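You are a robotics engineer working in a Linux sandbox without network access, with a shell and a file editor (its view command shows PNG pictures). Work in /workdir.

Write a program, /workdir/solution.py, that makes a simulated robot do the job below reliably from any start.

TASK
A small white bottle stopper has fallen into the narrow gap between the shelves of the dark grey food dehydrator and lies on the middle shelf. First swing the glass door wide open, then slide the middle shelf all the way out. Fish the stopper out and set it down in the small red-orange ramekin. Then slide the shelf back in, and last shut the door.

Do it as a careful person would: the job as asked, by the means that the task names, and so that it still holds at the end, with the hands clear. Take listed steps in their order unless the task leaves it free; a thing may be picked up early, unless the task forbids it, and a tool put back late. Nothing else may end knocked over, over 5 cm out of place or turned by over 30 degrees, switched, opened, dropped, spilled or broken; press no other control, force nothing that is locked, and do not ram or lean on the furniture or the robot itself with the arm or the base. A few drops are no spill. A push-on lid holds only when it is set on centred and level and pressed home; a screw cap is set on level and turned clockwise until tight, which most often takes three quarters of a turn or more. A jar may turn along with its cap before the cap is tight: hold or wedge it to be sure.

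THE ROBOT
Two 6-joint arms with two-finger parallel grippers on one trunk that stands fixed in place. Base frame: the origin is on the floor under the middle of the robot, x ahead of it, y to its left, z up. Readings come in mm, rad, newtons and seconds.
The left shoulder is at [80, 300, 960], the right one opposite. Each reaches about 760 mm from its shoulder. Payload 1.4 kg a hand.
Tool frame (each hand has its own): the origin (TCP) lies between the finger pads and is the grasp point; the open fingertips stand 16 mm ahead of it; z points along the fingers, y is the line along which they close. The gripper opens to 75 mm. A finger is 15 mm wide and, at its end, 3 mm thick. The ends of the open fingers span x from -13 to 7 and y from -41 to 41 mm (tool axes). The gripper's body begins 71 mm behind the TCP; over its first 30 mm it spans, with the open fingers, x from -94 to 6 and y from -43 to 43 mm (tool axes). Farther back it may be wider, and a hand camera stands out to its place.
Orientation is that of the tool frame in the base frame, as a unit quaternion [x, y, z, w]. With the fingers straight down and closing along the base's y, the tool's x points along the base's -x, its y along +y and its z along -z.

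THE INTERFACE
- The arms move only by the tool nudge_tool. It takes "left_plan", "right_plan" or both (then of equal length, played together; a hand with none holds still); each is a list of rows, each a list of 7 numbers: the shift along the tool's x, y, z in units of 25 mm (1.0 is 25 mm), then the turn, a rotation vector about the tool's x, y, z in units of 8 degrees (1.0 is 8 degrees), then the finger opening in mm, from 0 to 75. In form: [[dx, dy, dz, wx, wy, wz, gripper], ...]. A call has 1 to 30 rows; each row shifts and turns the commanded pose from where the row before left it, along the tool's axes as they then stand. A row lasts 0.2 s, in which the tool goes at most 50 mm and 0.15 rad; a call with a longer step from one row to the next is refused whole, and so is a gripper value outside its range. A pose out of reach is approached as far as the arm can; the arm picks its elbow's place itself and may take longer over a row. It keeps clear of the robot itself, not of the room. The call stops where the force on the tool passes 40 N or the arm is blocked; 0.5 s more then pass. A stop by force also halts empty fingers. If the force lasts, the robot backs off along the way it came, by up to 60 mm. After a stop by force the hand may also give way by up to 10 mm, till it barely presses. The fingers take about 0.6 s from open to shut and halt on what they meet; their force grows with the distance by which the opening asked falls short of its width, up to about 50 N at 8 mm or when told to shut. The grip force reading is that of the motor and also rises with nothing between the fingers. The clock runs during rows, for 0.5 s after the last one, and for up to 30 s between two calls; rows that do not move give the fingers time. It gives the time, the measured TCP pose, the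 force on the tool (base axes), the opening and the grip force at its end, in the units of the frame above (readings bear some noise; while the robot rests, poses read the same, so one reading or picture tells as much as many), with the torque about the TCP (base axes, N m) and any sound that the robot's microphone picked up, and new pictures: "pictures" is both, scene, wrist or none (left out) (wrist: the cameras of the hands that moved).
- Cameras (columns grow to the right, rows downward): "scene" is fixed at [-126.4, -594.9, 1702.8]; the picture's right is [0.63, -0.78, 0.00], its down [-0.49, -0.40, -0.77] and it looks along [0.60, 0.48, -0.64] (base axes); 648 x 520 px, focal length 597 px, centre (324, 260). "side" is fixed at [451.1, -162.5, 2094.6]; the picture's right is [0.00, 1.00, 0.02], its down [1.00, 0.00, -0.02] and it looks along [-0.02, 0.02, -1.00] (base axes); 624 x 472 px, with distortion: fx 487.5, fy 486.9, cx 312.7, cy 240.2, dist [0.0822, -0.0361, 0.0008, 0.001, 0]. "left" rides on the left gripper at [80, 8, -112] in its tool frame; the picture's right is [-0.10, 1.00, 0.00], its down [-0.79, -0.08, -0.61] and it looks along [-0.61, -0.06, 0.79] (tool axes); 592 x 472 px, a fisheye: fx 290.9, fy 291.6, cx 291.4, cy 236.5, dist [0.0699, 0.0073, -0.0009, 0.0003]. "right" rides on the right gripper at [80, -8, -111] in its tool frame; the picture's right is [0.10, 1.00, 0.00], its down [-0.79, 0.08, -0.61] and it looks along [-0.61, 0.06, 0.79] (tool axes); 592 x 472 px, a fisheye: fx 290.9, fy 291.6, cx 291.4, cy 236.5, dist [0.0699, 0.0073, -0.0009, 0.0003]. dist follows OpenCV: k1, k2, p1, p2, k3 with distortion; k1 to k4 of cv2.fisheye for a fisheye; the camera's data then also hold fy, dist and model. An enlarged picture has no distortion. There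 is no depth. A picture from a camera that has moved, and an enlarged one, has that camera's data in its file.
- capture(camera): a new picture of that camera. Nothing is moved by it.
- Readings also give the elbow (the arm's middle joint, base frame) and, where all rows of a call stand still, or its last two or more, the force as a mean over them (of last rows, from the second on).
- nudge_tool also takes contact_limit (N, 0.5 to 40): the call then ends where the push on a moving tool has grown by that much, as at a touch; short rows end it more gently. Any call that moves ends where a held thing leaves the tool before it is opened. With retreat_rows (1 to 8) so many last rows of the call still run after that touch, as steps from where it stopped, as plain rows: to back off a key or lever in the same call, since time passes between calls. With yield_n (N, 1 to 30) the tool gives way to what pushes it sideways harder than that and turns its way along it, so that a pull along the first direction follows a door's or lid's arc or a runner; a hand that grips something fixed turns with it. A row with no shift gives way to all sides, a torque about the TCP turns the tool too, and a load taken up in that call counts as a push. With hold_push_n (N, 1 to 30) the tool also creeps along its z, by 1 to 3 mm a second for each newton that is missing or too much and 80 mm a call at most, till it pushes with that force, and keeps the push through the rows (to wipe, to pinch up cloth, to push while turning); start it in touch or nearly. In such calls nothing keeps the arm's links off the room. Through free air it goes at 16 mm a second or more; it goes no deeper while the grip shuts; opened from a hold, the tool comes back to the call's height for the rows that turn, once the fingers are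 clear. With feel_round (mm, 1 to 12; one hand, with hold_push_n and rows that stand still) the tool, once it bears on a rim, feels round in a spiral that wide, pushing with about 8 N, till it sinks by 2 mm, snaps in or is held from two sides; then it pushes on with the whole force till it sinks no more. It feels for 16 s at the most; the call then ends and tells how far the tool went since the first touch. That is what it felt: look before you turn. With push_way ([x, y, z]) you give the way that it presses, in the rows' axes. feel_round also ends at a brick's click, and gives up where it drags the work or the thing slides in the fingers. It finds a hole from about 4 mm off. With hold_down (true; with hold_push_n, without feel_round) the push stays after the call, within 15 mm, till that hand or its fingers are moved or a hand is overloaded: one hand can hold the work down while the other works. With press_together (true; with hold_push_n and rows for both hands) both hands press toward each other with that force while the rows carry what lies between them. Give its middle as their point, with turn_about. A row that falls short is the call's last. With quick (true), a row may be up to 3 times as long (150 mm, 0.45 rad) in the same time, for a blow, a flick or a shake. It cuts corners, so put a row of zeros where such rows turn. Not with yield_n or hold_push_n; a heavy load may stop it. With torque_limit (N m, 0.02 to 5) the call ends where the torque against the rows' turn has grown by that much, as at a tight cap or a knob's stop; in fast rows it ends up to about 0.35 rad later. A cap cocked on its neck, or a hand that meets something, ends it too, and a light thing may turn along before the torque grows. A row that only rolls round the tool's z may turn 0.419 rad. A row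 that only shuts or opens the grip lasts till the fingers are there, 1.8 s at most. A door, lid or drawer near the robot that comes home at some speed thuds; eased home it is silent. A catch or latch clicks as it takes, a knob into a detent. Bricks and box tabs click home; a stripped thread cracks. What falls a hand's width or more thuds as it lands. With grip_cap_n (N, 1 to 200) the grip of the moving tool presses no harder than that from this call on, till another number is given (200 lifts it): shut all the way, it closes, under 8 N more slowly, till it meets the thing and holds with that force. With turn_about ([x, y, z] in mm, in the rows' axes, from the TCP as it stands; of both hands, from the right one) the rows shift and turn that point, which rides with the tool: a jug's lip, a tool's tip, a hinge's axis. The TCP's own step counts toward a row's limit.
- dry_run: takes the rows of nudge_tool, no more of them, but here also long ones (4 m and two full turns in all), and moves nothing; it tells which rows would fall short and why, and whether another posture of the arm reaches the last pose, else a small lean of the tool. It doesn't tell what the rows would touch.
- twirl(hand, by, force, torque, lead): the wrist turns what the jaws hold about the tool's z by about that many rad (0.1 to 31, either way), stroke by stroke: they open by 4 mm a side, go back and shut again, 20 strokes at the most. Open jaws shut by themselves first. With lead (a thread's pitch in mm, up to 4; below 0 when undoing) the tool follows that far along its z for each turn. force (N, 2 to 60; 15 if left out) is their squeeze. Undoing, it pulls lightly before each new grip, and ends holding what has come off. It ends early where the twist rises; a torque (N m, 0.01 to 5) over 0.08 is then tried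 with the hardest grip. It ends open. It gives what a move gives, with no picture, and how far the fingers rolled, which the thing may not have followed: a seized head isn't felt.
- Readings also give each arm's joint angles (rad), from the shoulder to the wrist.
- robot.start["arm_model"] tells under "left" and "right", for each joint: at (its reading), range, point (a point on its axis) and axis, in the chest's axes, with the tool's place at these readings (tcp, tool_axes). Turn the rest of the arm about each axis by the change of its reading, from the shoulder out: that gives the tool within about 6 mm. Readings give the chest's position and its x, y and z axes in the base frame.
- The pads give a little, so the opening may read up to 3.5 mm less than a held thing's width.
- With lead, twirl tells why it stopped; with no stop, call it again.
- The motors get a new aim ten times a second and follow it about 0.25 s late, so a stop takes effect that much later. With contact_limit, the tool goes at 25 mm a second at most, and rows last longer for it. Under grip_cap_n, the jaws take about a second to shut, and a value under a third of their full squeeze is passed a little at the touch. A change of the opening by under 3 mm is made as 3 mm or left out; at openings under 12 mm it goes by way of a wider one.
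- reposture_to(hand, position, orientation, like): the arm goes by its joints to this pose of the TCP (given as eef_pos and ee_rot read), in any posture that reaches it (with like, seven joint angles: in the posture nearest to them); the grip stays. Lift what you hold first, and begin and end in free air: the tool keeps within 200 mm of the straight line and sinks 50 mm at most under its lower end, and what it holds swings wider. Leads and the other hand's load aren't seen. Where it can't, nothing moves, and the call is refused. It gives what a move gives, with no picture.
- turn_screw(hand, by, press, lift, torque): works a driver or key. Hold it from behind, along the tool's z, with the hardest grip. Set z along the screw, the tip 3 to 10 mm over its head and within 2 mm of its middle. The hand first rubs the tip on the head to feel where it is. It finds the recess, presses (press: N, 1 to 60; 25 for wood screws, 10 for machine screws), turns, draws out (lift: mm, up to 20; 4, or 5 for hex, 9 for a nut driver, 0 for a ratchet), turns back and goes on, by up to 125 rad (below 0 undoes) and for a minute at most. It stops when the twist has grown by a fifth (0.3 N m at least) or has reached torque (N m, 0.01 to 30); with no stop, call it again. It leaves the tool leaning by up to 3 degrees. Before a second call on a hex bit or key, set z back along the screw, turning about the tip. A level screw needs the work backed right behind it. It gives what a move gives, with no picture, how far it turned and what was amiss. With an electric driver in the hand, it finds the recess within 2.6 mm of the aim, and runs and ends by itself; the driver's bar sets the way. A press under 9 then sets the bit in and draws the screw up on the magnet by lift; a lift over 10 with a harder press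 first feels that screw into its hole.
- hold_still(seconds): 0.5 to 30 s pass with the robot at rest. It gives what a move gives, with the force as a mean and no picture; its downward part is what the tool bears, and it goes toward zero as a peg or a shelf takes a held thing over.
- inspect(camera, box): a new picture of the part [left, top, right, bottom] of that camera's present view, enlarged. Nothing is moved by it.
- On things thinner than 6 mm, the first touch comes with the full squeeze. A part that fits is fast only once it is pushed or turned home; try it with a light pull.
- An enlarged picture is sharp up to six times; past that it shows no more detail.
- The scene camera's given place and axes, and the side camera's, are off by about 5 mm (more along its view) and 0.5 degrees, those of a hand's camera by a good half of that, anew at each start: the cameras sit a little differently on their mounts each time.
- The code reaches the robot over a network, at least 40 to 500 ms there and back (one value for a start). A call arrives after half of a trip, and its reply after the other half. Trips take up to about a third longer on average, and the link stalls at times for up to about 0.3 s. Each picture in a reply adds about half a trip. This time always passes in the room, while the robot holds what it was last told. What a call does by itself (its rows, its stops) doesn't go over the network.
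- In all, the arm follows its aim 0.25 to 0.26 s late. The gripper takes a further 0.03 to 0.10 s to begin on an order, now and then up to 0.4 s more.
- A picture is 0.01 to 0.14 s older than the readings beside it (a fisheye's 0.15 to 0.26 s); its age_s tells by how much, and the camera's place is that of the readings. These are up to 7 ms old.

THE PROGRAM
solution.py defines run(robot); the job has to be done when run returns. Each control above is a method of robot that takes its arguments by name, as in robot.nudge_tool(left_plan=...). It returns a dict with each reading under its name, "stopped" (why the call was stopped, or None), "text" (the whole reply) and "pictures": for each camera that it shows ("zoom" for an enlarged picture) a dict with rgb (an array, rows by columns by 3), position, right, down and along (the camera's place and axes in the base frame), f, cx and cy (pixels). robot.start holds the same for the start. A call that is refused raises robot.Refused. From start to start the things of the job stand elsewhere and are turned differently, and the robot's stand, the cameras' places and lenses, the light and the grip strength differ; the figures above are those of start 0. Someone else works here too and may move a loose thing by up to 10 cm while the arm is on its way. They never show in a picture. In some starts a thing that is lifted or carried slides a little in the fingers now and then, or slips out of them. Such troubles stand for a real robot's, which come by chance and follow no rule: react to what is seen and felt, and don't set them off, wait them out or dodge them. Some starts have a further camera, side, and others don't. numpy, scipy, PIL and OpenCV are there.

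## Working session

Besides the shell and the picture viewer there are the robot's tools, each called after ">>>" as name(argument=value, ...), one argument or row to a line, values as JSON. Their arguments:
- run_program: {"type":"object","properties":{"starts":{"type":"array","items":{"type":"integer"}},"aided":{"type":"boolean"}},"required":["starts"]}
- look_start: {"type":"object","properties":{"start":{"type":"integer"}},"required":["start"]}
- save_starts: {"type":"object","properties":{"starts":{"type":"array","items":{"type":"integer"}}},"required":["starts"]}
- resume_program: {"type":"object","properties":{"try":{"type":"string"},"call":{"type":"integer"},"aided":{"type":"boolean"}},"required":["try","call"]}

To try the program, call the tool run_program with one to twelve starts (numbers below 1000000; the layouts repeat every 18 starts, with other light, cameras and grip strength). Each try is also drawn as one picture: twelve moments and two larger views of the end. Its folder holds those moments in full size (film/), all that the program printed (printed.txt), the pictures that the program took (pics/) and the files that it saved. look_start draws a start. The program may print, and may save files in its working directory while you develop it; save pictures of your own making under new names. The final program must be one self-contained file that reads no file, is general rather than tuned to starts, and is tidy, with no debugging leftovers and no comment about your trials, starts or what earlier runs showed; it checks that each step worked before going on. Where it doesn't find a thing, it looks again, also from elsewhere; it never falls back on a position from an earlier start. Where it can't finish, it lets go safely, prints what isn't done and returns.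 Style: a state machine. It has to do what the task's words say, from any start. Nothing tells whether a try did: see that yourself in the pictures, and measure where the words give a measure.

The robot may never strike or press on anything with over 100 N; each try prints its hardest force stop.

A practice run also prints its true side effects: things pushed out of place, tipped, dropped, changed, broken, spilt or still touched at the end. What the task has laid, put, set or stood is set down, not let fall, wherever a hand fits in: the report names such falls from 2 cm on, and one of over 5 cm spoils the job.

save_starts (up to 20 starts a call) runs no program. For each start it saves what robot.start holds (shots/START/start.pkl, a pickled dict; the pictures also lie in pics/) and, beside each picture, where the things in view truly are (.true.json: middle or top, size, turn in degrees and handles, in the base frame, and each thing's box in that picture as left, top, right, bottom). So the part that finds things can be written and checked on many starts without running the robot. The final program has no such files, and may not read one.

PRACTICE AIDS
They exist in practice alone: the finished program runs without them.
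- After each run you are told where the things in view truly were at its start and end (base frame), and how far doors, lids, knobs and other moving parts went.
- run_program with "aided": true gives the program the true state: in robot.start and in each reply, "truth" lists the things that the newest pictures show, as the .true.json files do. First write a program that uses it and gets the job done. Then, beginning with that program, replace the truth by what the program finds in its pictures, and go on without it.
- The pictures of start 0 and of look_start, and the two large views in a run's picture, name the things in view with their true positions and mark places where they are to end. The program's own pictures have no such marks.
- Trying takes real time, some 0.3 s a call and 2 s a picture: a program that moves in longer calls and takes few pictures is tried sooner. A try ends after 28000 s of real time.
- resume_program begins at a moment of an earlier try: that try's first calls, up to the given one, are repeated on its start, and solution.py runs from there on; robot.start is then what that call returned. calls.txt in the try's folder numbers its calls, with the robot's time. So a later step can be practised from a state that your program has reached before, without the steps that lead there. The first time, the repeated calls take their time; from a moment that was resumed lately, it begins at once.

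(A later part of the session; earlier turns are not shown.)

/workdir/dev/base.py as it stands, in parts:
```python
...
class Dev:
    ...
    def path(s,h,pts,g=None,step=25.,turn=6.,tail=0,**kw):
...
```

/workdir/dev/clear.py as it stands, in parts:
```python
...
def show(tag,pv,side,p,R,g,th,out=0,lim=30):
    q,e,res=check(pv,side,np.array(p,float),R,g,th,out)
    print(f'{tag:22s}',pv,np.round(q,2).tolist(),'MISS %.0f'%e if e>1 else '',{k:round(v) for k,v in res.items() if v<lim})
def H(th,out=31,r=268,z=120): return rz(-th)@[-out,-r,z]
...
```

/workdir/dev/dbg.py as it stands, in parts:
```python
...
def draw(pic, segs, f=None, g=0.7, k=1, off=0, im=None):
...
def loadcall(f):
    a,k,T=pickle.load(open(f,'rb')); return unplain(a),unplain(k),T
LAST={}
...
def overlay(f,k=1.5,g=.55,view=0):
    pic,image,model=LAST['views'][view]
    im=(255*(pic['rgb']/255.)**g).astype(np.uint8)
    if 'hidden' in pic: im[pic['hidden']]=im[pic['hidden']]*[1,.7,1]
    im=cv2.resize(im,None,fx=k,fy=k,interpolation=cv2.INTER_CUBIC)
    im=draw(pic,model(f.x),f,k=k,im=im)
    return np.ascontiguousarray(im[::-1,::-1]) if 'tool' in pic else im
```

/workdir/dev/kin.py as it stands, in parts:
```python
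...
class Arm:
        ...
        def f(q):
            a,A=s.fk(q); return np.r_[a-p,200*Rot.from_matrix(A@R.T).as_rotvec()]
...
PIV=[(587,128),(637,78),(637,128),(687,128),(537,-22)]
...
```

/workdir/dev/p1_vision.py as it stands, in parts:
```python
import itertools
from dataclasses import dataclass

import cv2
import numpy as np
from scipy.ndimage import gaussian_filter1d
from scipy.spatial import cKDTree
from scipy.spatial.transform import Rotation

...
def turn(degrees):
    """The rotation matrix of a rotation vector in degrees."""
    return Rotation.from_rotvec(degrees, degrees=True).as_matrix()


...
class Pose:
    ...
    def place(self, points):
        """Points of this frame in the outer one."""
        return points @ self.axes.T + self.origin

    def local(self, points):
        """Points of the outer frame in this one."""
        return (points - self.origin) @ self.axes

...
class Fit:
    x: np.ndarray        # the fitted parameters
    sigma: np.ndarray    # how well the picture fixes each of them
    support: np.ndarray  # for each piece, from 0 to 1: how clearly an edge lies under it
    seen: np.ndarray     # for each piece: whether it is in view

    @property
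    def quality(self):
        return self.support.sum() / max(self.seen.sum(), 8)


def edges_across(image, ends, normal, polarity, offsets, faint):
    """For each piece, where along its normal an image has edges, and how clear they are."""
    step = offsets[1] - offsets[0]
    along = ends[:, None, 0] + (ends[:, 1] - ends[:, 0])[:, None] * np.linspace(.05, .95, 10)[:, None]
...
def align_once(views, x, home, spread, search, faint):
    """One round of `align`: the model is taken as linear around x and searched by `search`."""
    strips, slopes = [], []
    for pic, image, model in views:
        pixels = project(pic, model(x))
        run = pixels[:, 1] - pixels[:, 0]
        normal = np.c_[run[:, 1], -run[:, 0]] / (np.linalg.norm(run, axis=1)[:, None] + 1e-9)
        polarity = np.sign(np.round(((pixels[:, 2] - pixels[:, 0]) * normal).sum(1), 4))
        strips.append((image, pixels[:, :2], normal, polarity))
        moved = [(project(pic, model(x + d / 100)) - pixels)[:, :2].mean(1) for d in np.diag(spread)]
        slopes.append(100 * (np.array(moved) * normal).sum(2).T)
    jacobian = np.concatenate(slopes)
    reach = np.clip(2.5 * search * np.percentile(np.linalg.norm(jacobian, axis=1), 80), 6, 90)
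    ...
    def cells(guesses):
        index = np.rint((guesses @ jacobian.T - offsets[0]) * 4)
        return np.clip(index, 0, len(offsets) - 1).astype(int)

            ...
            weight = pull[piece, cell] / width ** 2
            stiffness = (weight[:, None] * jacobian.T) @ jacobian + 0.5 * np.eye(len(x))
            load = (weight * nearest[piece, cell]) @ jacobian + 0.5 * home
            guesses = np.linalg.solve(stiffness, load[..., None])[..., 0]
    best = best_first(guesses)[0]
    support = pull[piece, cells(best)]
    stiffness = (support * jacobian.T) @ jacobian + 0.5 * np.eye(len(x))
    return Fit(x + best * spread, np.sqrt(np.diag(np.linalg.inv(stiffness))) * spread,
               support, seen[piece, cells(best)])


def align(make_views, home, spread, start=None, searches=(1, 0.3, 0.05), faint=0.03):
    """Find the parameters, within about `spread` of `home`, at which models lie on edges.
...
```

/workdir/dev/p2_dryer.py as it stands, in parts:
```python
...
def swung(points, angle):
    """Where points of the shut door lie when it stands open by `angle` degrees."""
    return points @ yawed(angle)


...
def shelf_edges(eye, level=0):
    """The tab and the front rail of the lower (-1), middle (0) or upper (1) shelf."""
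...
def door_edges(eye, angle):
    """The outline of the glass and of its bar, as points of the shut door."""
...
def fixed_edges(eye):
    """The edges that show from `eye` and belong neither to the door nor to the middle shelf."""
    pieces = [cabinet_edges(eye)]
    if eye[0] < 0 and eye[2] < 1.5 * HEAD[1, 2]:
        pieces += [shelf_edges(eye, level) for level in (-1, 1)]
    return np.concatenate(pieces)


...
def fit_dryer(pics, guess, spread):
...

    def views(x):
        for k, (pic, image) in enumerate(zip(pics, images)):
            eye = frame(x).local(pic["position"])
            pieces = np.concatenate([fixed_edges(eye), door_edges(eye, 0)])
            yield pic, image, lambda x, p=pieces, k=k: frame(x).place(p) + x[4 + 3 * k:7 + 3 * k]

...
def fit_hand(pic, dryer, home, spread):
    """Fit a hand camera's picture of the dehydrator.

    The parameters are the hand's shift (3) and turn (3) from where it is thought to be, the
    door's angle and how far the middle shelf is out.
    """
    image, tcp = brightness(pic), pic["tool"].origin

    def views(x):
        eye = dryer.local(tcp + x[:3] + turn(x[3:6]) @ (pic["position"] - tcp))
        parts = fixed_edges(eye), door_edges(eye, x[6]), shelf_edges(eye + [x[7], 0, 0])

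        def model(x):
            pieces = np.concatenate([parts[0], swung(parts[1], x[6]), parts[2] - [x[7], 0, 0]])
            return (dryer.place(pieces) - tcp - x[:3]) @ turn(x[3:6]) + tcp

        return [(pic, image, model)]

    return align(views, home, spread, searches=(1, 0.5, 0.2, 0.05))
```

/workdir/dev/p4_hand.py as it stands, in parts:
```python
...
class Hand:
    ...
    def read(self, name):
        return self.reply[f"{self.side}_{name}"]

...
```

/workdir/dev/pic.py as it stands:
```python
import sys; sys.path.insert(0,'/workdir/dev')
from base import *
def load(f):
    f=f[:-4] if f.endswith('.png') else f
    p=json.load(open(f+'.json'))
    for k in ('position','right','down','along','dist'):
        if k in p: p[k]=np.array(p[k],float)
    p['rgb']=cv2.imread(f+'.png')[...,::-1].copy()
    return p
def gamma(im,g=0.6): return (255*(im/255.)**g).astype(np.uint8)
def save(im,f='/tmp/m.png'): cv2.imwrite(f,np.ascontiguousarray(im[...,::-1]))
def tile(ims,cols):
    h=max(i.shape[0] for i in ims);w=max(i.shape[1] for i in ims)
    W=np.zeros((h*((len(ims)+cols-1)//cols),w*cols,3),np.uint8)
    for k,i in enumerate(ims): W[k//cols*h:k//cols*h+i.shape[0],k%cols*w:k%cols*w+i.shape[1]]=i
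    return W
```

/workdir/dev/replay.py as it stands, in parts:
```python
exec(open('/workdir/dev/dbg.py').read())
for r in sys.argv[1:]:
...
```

View /tmp/m.png

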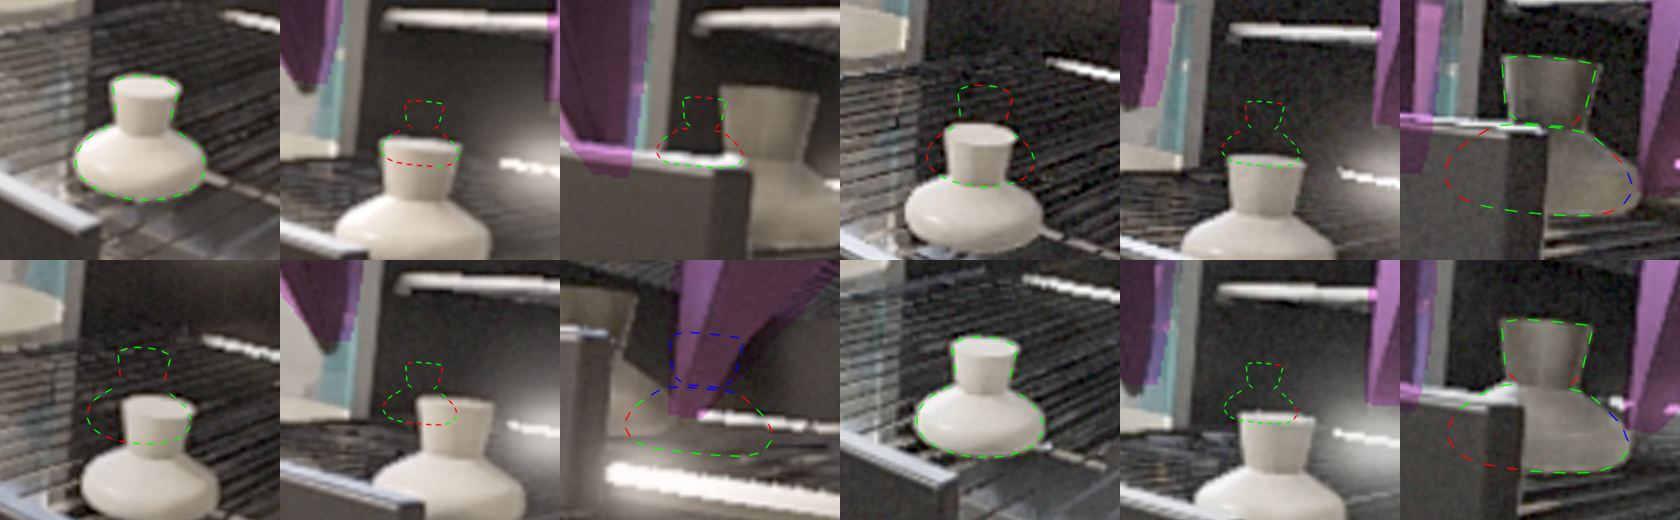

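```bash
cd /workdir; python3 - <<'E'
s=open('dev/p1_vision.py').read()
s=s.replace("from scipy.spatial import cKDTree\n","")
s=s.replace("import itertools\nfrom dataclasses import dataclass\n","import itertools\nfrom collections import Counter\nfrom dataclasses import dataclass\nfrom enum import Enum\n")
s=s.replace('''    seen: np.ndarray     # for each piece: whether it is in view

    @property
    def quality(self):
        return self.support.sum() / max(self.seen.sum(), 8)
''','''    seen: np.ndarray     # for each piece: whether it is in view
    view: np.ndarray     # for each piece: the number of the view that it belongs to

    @property
    def quality(self):
        return self.support.sum() / max(self.seen.sum(), 8)

    def quality_of(self, view):
        return self.support[self.view == view].sum() / max(self.seen[self.view == view].sum(), 6)
''')
s=s.replace('''               support, seen[piece, cells(best)])
''','''               support, seen[piece, cells(best)],
               np.repeat(np.arange(len(slopes)), [len(slope) for slope in slopes]))
''')
s=s.replace("    for pic, image, model in views:\n        pixels","    for pic, image, model in views:\n        pixels")
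open('dev/p1_vision.py','w').write(s)
s=open('dev/p2_dryer.py').read()
a=s.index('    def views(x):\n        eye = dryer.local(tcp'); b=s.index('    return align(views, home, spread, searches=(1, 0.5, 0.2, 0.05))')
s=s[:a]+'''    def seen(pieces, x):
        return (dryer.place(pieces) - tcp - x[:3]) @ turn(x[3:6]) + tcp

    def views(x):
        eye = dryer.local(tcp + x[:3] + turn(x[3:6]) @ (pic["position"] - tcp))
        fixed, door, shelf = fixed_edges(eye), door_edges(eye, x[6]), shelf_edges(eye + [x[7], 0, 0])
        return [(pic, image, lambda x: seen(fixed, x)),
                (pic, image, lambda x: seen(swung(door, x[6]), x)),
                (pic, image, lambda x: seen(shelf - [x[7], 0, 0], x))]

'''+s[b:]
open('dev/p2_dryer.py','w').write(s)
s=open('dev/dbg.py').read()
s=s.replace("    im=draw(pic,model(f.x),f,k=k,im=im)\n","    im=draw(pic,np.concatenate([v[2](f.x) for v in LAST['views'] if v[0] is pic]),f,k=k,im=im)\n")
open('dev/dbg.py','w').write(s)
E
cat > /tmp/q.py <<'E'
exec(open('/workdir/dev/dbg.py').read())
for run in ('011_start0','012_start4','012_start16','012_start17'):
    for fn in sorted(glob.glob(f'runs/{run}/*fit_hand.pkl')):
        a,k,T=loadcall(fn); f=fit_hand(*a)
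        print(fn[5:-13],f.x[6:],T['dehydrator door']['now'],T['middle drying tray']['now'],'q %.2f'%f.quality,[(round(float(f.quality_of(i)),2),int(f.seen[f.view==i].sum())) for i in range(3)])
E
python3 /tmp/q.py; cat > /tmp/c.py <<'E'
import sys; sys.path.insert(0,'/workdir/dev')
from clear import *
A=tool_axes
for pv in (PIV[0],PIV[3],PIV[4]):
    show('Llook',pv,'left',H(110,130,250,210),A(-30,30),0,110,lim=40)
    for th,hd,pi in((110,-55,30),(110,-65,25),(90,-55,25),(70,-50,25),(50,-45,25),(40,-45,22),(30,-45,20)):
        show(f'L {th} {hd} {pi}',pv,'left',H(th,15,245,200),A(hd,pi),0,th,lim=25)
    for th,hd,pi in((40,0,15),(40,-10,15),(20,0,15),(0,0,15)):
        show(f'R {th} {hd} {pi}',pv,'right',H(th,15,265,200),A(hd,pi),0,th,lim=25)
    for out in (180,0):
        show(f'S {out}',pv,'right',[9-out-16,-148,122],A(20,15),0,110,out,lim=25)
    for hd,pi in ((35,45),(35,50),(25,45)):
        show(f'G {hd} {pi}',pv,'right',[-125,-148,142],A(hd,pi),40,110,180,lim=25)
E
python3 /tmp/c.py; cat dev/kin.py | head -60
```

```text
011_start0/006 [-0.  0.] 0.0 0.0 q 0.66 [(0.6, 73), (0.53, 4), (0.8, 22)]
011_start0/009 [-0. -0.] 0.0 0.0 q 0.64 [(0.6, 79), (0.59, 4), (0.77, 20)]
011_start0/018 [39.8  0. ] 39.9 0.0 q 0.68 [(0.68, 97), (0.61, 31), (0.81, 20)]
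011_start0/023 [109.  -0.] 110.0 0.0 q 0.75 [(0.69, 88), (0.88, 31), (0.81, 22)]
011_start0/026 [110.  -0.] 110.0 0.0 q 0.72 [(0.7, 40), (0.0, 0), (0.76, 18)]
011_start0/029 [110.  -0.] 110.0 0.0 q 0.70 [(0.66, 39), (0.0, 0), (0.77, 16)]
011_start0/041 [110.  180.1] 110.0 180.0 q 0.75 [(0.81, 82), (0.46, 4), (0.47, 16)]
011_start0/044 [109.6 179.4] 110.0 180.0 q 0.63 [(0.57, 100), (0.8, 33), (0.63, 21)]
011_start0/047 [110.  179.6] 110.0 180.0 q 0.64 [(0.59, 85), (0.88, 32), (0.53, 24)]
011_start0/051 [109.9 179.9] 110.0 180.0 q 0.65 [(0.61, 76), (0.87, 18), (0.62, 21)]
012_start4/006 [ 0. -0.] 0.0 0.0 q 0.55 [(0.49, 78), (0.35, 4), (0.77, 22)]
012_start4/009 [-0. -0.] 0.0 0.0 q 0.59 [(0.56, 76), (0.56, 4), (0.71, 18)]
012_start4/017 [39.5  0. ] 39.7 0.0 q 0.68 [(0.66, 95), (0.68, 30), (0.79, 20)]
012_start4/022 [109.4  -0. ] 110.0 0.0 q 0.73 [(0.66, 91), (0.81, 32), (0.87, 22)]
012_start4/025 [110.  -0.] 110.0 0.0 q 0.67 [(0.65, 44), (0.0, 0), (0.7, 18)]
012_start4/028 [110.   0.] 110.0 0.0 q 0.61 [(0.62, 37), (0.0, 0), (0.59, 16)]
012_start4/041 [110.  183.8] 110.0 180.0 q 0.76 [(0.81, 78), (0.68, 6), (0.53, 14)]
012_start4/044 [109.9 179.2] 110.0 180.0 q 0.62 [(0.58, 96), (0.75, 33), (0.59, 21)]
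012_start4/047 [110.  179.7] 110.0 180.0 q 0.61 [(0.57, 86), (0.81, 31), (0.49, 24)]
012_start4/056 [109.9 179.7] 110.0 180.0 q 0.64 [(0.59, 78), (0.77, 19), (0.7, 20)]
012_start16/006 [-0. -0.] 0.0 0.0 q 0.57 [(0.53, 84), (0.34, 4), (0.75, 22)]
012_start16/009 [-0. -0.] 0.0 0.0 q 0.58 [(0.55, 79), (0.44, 4), (0.69, 21)]
012_start16/018 [38.8  0. ] 39.0 0.0 q 0.72 [(0.69, 95), (0.74, 31), (0.83, 20)]
012_start16/023 [109.2  -0. ] 110.0 0.0 q 0.75 [(0.69, 89), (0.88, 32), (0.82, 22)]
012_start16/026 [110.  -0.] 110.0 0.0 q 0.64 [(0.64, 47), (0.0, 0), (0.64, 20)]
012_start16/029 [110.  -0.] 110.0 0.0 q 0.75 [(0.75, 40), (0.0, 0), (0.73, 16)]
012_start16/042 [110.  178.1] 110.0 180.0 q 0.73 [(0.76, 80), (0.66, 5), (0.55, 16)]
012_start16/045 [109.4 179. ] 110.0 180.0 q 0.62 [(0.55, 92), (0.82, 34), (0.58, 23)]
012_start16/048 [110.  179.1] 110.0 180.0 q 0.66 [(0.62, 83), (0.87, 27), (0.56, 24)]
012_start16/057 [109.9 179. ] 110.0 180.0 q 0.68 [(0.66, 79), (0.82, 20), (0.64, 20)]
012_start17/006 [ 0. -0.] 0.0 0.0 q 0.63 [(0.59, 72), (0.57, 4), (0.71, 20)]
012_start17/009 [-0. -0.] 0.0 0.0 q 0.62 [(0.57, 76), (0.61, 4), (0.76, 20)]
012_start17/020 [39.9 -0. ] 40.0 0.0 q 0.72 [(0.7, 96), (0.69, 31), (0.86, 22)]
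012_start17/025 [108.9  -0. ] 109.6 0.0 q 0.78 [(0.74, 87), (0.84, 30), (0.86, 22)]
012_start17/028 [110.  -0.] 109.6 0.0 q 0.68 [(0.65, 42), (0.0, 0), (0.76, 16)]
012_start17/031 [110.  -0.] 109.6 0.0 q 0.70 [(0.68, 40), (0.0, 0), (0.75, 16)]
012_start17/043 [110.  182.7] 109.6 178.7 q 0.77 [(0.79, 80), (0.67, 5), (0.62, 14)]
012_start17/046 [109.2 177.7] 109.6 178.7 q 0.61 [(0.57, 95), (0.78, 33), (0.57, 23)]
012_start17/049 [109.9 178.8] 109.6 178.7 q 0.64 [(0.61, 82), (0.75, 29), (0.59, 24)]
012_start17/058 [109.9 178.7] 109.6 178.7 q 0.65 [(0.65, 78), (0.8, 18), (0.53, 21)]
Llook                  (587, 128) [-0.4, -0.24, 1.73, 0.84, 0.81, -0.58]  {}
L 110 -55 30           (587, 128) [-0.11, -0.28, 1.78, 0.96, 0.71, -0.74]  {'finger-glass': -1, 'body-glass': 23}
L 110 -65 25           (587, 128) [-0.18, -0.18, 1.71, 1.12, 0.5, -1.02]  {'finger-glass': -3}
L 90 -55 25            (587, 128) [0.23, -0.45, 2.0, 0.58, 0.92, -0.36]  {'finger-glass': -3}
L 70 -50 25            (587, 128) [0.6, -0.33, 1.95, 0.4, 1.32, -0.12]  {'finger-glass': -3}
L 50 -45 25            (587, 128) [0.76, -0.04, 1.73, 0.32, 1.55, -0.01]  {'finger-glass': -3}
L 40 -45 22            (587, 128) [0.77, 0.09, 1.64, 0.23, 1.56, -0.01]  {'finger-glass': -3}
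L 30 -45 20            (587, 128) [0.76, 0.23, 1.5, 0.19, 1.55, -0.01]  {'finger-glass': -3}
R 40 0 15              (587, 128) [0.88, -0.13, 1.92, 0.18, 2.41, 0.3]  {'finger-glass': -2, 'finger-handle': 25}
R 40 -10 15            (587, 128) [0.92, -0.03, 1.79, 0.34, 2.6, 0.47]  {'finger-glass': -3, 'finger-handle': 24}
R 20 0 15              (587, 128) [0.59, -0.05, 1.87, 0.07, 2.14, 0.17]  {'finger-glass': -3, 'finger-handle': 24}
R 0 0 15               (587, 128) [0.42, 0.21, 1.6, 0.05, 1.98, 0.12]  {'finger-glass': -3, 'finger-handle': 24, 'finger-body': 2}
S 180                  (587, 128) [0.85, -0.1, 2.23, -0.26, 2.06, 0.14]  {'finger-tray': -2}
S 0                    (587, 128) [0.54, 0.42, 1.63, -0.22, 1.76, 0.05]  {'finger-body': -6}
G 35 45                (587, 128) [0.61, 0.32, 1.31, 0.73, 1.57, -0.0]  {'finger-tray': 14}
G 35 50                (587, 128) [0.61, 0.41, 1.13, 0.9, 1.57, -0.0]  {'finger-tray': 13}
G 25 45                (587, 128) [0.65, 0.33, 1.29, 0.75, 1.72, 0.15]  {'finger-tray': 14}
Llook                  (687, 128) [-0.28, 0.1, 1.43, 0.74, 0.89, -0.48]  {}
L 110 -55 30           (687, 128) [-0.08, 0.08, 1.46, 0.88, 0.73, -0.7]  {'finger-glass': -1, 'body-glass': 23}
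L 110 -65 25           (687, 128) [-0.13, 0.17, 1.37, 1.02, 0.53, -0.93]  {'finger-glass': -3}
L 90 -55 25            (687, 128) [0.16, -0.08, 1.72, 0.52, 0.86, -0.41]  {'finger-glass': -3}
L 70 -50 25            (687, 128) [0.43, 0.01, 1.67, 0.37, 1.17, -0.2]  {'finger-glass': -3}
L 50 -45 25            (687, 128) [0.59, 0.26, 1.39, 0.37, 1.39, -0.08]  {'finger-glass': -3}
L 40 -45 22            (687, 128) [0.61, 0.4, 1.24, 0.32, 1.41, -0.07]  {'finger-glass': -3}
L 30 -45 20            (687, 128) [0.62, 0.58, 1.01, 0.34, 1.41, -0.06]  {'finger-glass': -3}
R 40 0 15              (687, 128) [0.67, 0.13, 1.67, 0.1, 2.21, 0.2]  {'finger-glass': -2, 'finger-handle': 25}
R 40 -10 15            (687, 128) [0.72, 0.21, 1.56, 0.21, 2.42, 0.31]  {'finger-glass': -3, 'finger-handle': 24}
R 20 0 15              (687, 128) [0.46, 0.28, 1.5, 0.08, 2.01, 0.13]  {'finger-glass': -3, 'finger-handle': 24}
R 0 0 15               (687, 128) [0.34, 0.61, 1.03, 0.21, 1.9, 0.09]  {'finger-glass': -3, 'finger-handle': 24, 'finger-body': 2}
S 180                  (687, 128) [0.65, 0.18, 1.95, -0.28, 1.86, 0.08]  {'finger-tray': -2}
S 0                    (687, 128) [0.45, 0.79, 1.04, 0.0, 1.66, 0.02]  {'finger-body': -6}
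G 35 45                (687, 128) [0.49, 0.82, 0.5, 1.03, 1.49, -0.09]  {'finger-tray': 14}
G 35 50                (687, 128) [0.49, 0.94, 0.26, 1.2, 1.5, -0.09] MISS 11 {'finger-tray': 13}
G 25 45                (687, 128) [0.52, 0.82, 0.51, 1.03, 1.63, 0.06]  {'finger-tray': 14}
Llook                  (537, -22) [0.29, -0.51, 1.95, 0.67, 1.37, -0.12]  {}
L 110 -55 30           (537, -22) [0.6, -0.41, 1.93, 0.6, 1.26, -0.19]  {'finger-glass': -1, 'body-glass': 23}
L 110 -65 25           (537, -22) [0.49, -0.42, 1.99, 0.53, 0.99, -0.31]  {'finger-glass': -3}
L 90 -55 25            (537, -22) [0.9, -0.32, 1.95, 0.38, 1.52, -0.02]  {'finger-glass': -3}
L 70 -50 25            (537, -22) [1.08, -0.03, 1.71, 0.33, 1.76, 0.09]  {'finger-glass': -3}
L 50 -45 25            (537, -22) [1.11, 0.32, 1.3, 0.4, 1.86, 0.14]  {'finger-glass': -3}
L 40 -45 22            (537, -22) [1.09, 0.47, 1.14, 0.36, 1.85, 0.12]  {'finger-glass': -3}
L 30 -45 20            (537, -22) [1.06, 0.64, 0.9, 0.39, 1.82, 0.09]  {'finger-glass': -3}
R 40 0 15              (537, -22) [0.53, -0.69, 2.27, 0.29, 2.08, 0.15]  {'finger-glass': -2, 'finger-handle': 25}
R 40 -10 15            (537, -22) [0.64, -0.61, 2.22, 0.33, 2.35, 0.27]  {'finger-glass': -3, 'finger-handle': 24}
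R 20 0 15              (537, -22) [0.15, -0.46, 2.18, 0.11, 1.72, 0.04]  {'finger-glass': -3, 'finger-handle': 24}
R 0 0 15               (537, -22) [0.04, -0.12, 1.94, 0.01, 1.61, 0.01]  {'finger-glass': -3, 'finger-handle': 24, 'finger-body': 2}
S 180                  (537, -22) [0.49, -0.72, 2.6, -0.05, 1.7, 0.04]  {'finger-tray': -2}
S 0                    (537, -22) [0.24, 0.04, 2.11, -0.31, 1.46, -0.03]  {'finger-body': -6}
G 35 45                (537, -22) [0.28, -0.11, 1.77, 0.72, 1.34, -0.24]  {'finger-tray': 14}
G 35 50                (537, -22) [0.29, -0.04, 1.66, 0.84, 1.37, -0.25]  {'finger-tray': 13}
G 25 45                (537, -22) [0.33, -0.12, 1.8, 0.69, 1.5, -0.08]  {'finger-tray': 14}
import numpy as np, pickle, sys
sys.path.insert(0,'/workdir/dev')
from base import *
from scipy.optimize import least_squares
st=pickle.load(open('/workdir/shots/0/start.pkl','rb'))
class Arm:
    def __init__(s,side,st=st):
        m=st['arm_model'][side]; k=[0,1,3,4,5,6]
        s.at=np.array(m['at'])[k]; s.rng=np.array(m['range'])[k]
        s.pt=np.array(m['point'])[k]+st['chest position']; s.ax=np.array(m['axis'])[k]
        s.ax/=np.linalg.norm(s.ax,axis=1)[:,None]
        s.tcp=np.array(m['tcp'])+st['chest position']; s.R=Rot.from_matrix(np.array(m['tool_axes']).T).as_matrix()
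    def fk(s,q,pts=False):
        R=np.eye(3);t=np.zeros(3);P=[]
        for i in range(6):
            P.append(R@s.pt[i]+t)
            Ri=Rot.from_rotvec(s.ax[i]*(q[i]-s.at[i])).as_matrix()
            t=t+R@(s.pt[i]-Ri@s.pt[i]); R=R@Ri
        if pts: return np.array(P)
        return R@s.tcp+t,R@s.R
    def ik(s,p,R,q0=None):
        q0=s.at if q0 is None else q0
        def f(q):
            a,A=s.fk(q); return np.r_[a-p,200*Rot.from_matrix(A@R.T).as_rotvec()]
        lo=s.rng[:,0].copy(); lo[2]=0.26
        r=least_squares(f,np.clip(q0,lo+1e-3,s.rng[:,1]-1e-3),bounds=(lo,s.rng[:,1]))
        return r.x,np.linalg.norm(r.fun)
def rz(a): return Rot.from_euler('z',a,degrees=True).as_matrix()
PIV=[(587,128),(637,78),(637,128),(687,128),(537,-22)]
if __name__=='__main__':
    np.set_printoptions(precision=2)
    A=Arm('right'); 
    print(A.fk([0.66,0.236,1.576,0.419,1.963,0.291])[0])
    for pv in PIV:
        print(pv)
        for th,hd,pi in [(0,0,30),(30,0,30),(50,0,30),(70,0,30),(90,0,30),(90,10,30),(100,-10,30),(110,-20,30),(110,-10,45),(110,-20,60),(110,0,60)]:
            p=np.r_[pv,1034]+rz(-th)@[-31,-268,0]
            q,e=A.ik(p,tool_axes(hd,pi))
            print('  ',th,hd,pi,p.round(),q,round(e,1),A.fk(q,True)[3].round(),A.fk(q,True)[4].round())
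```

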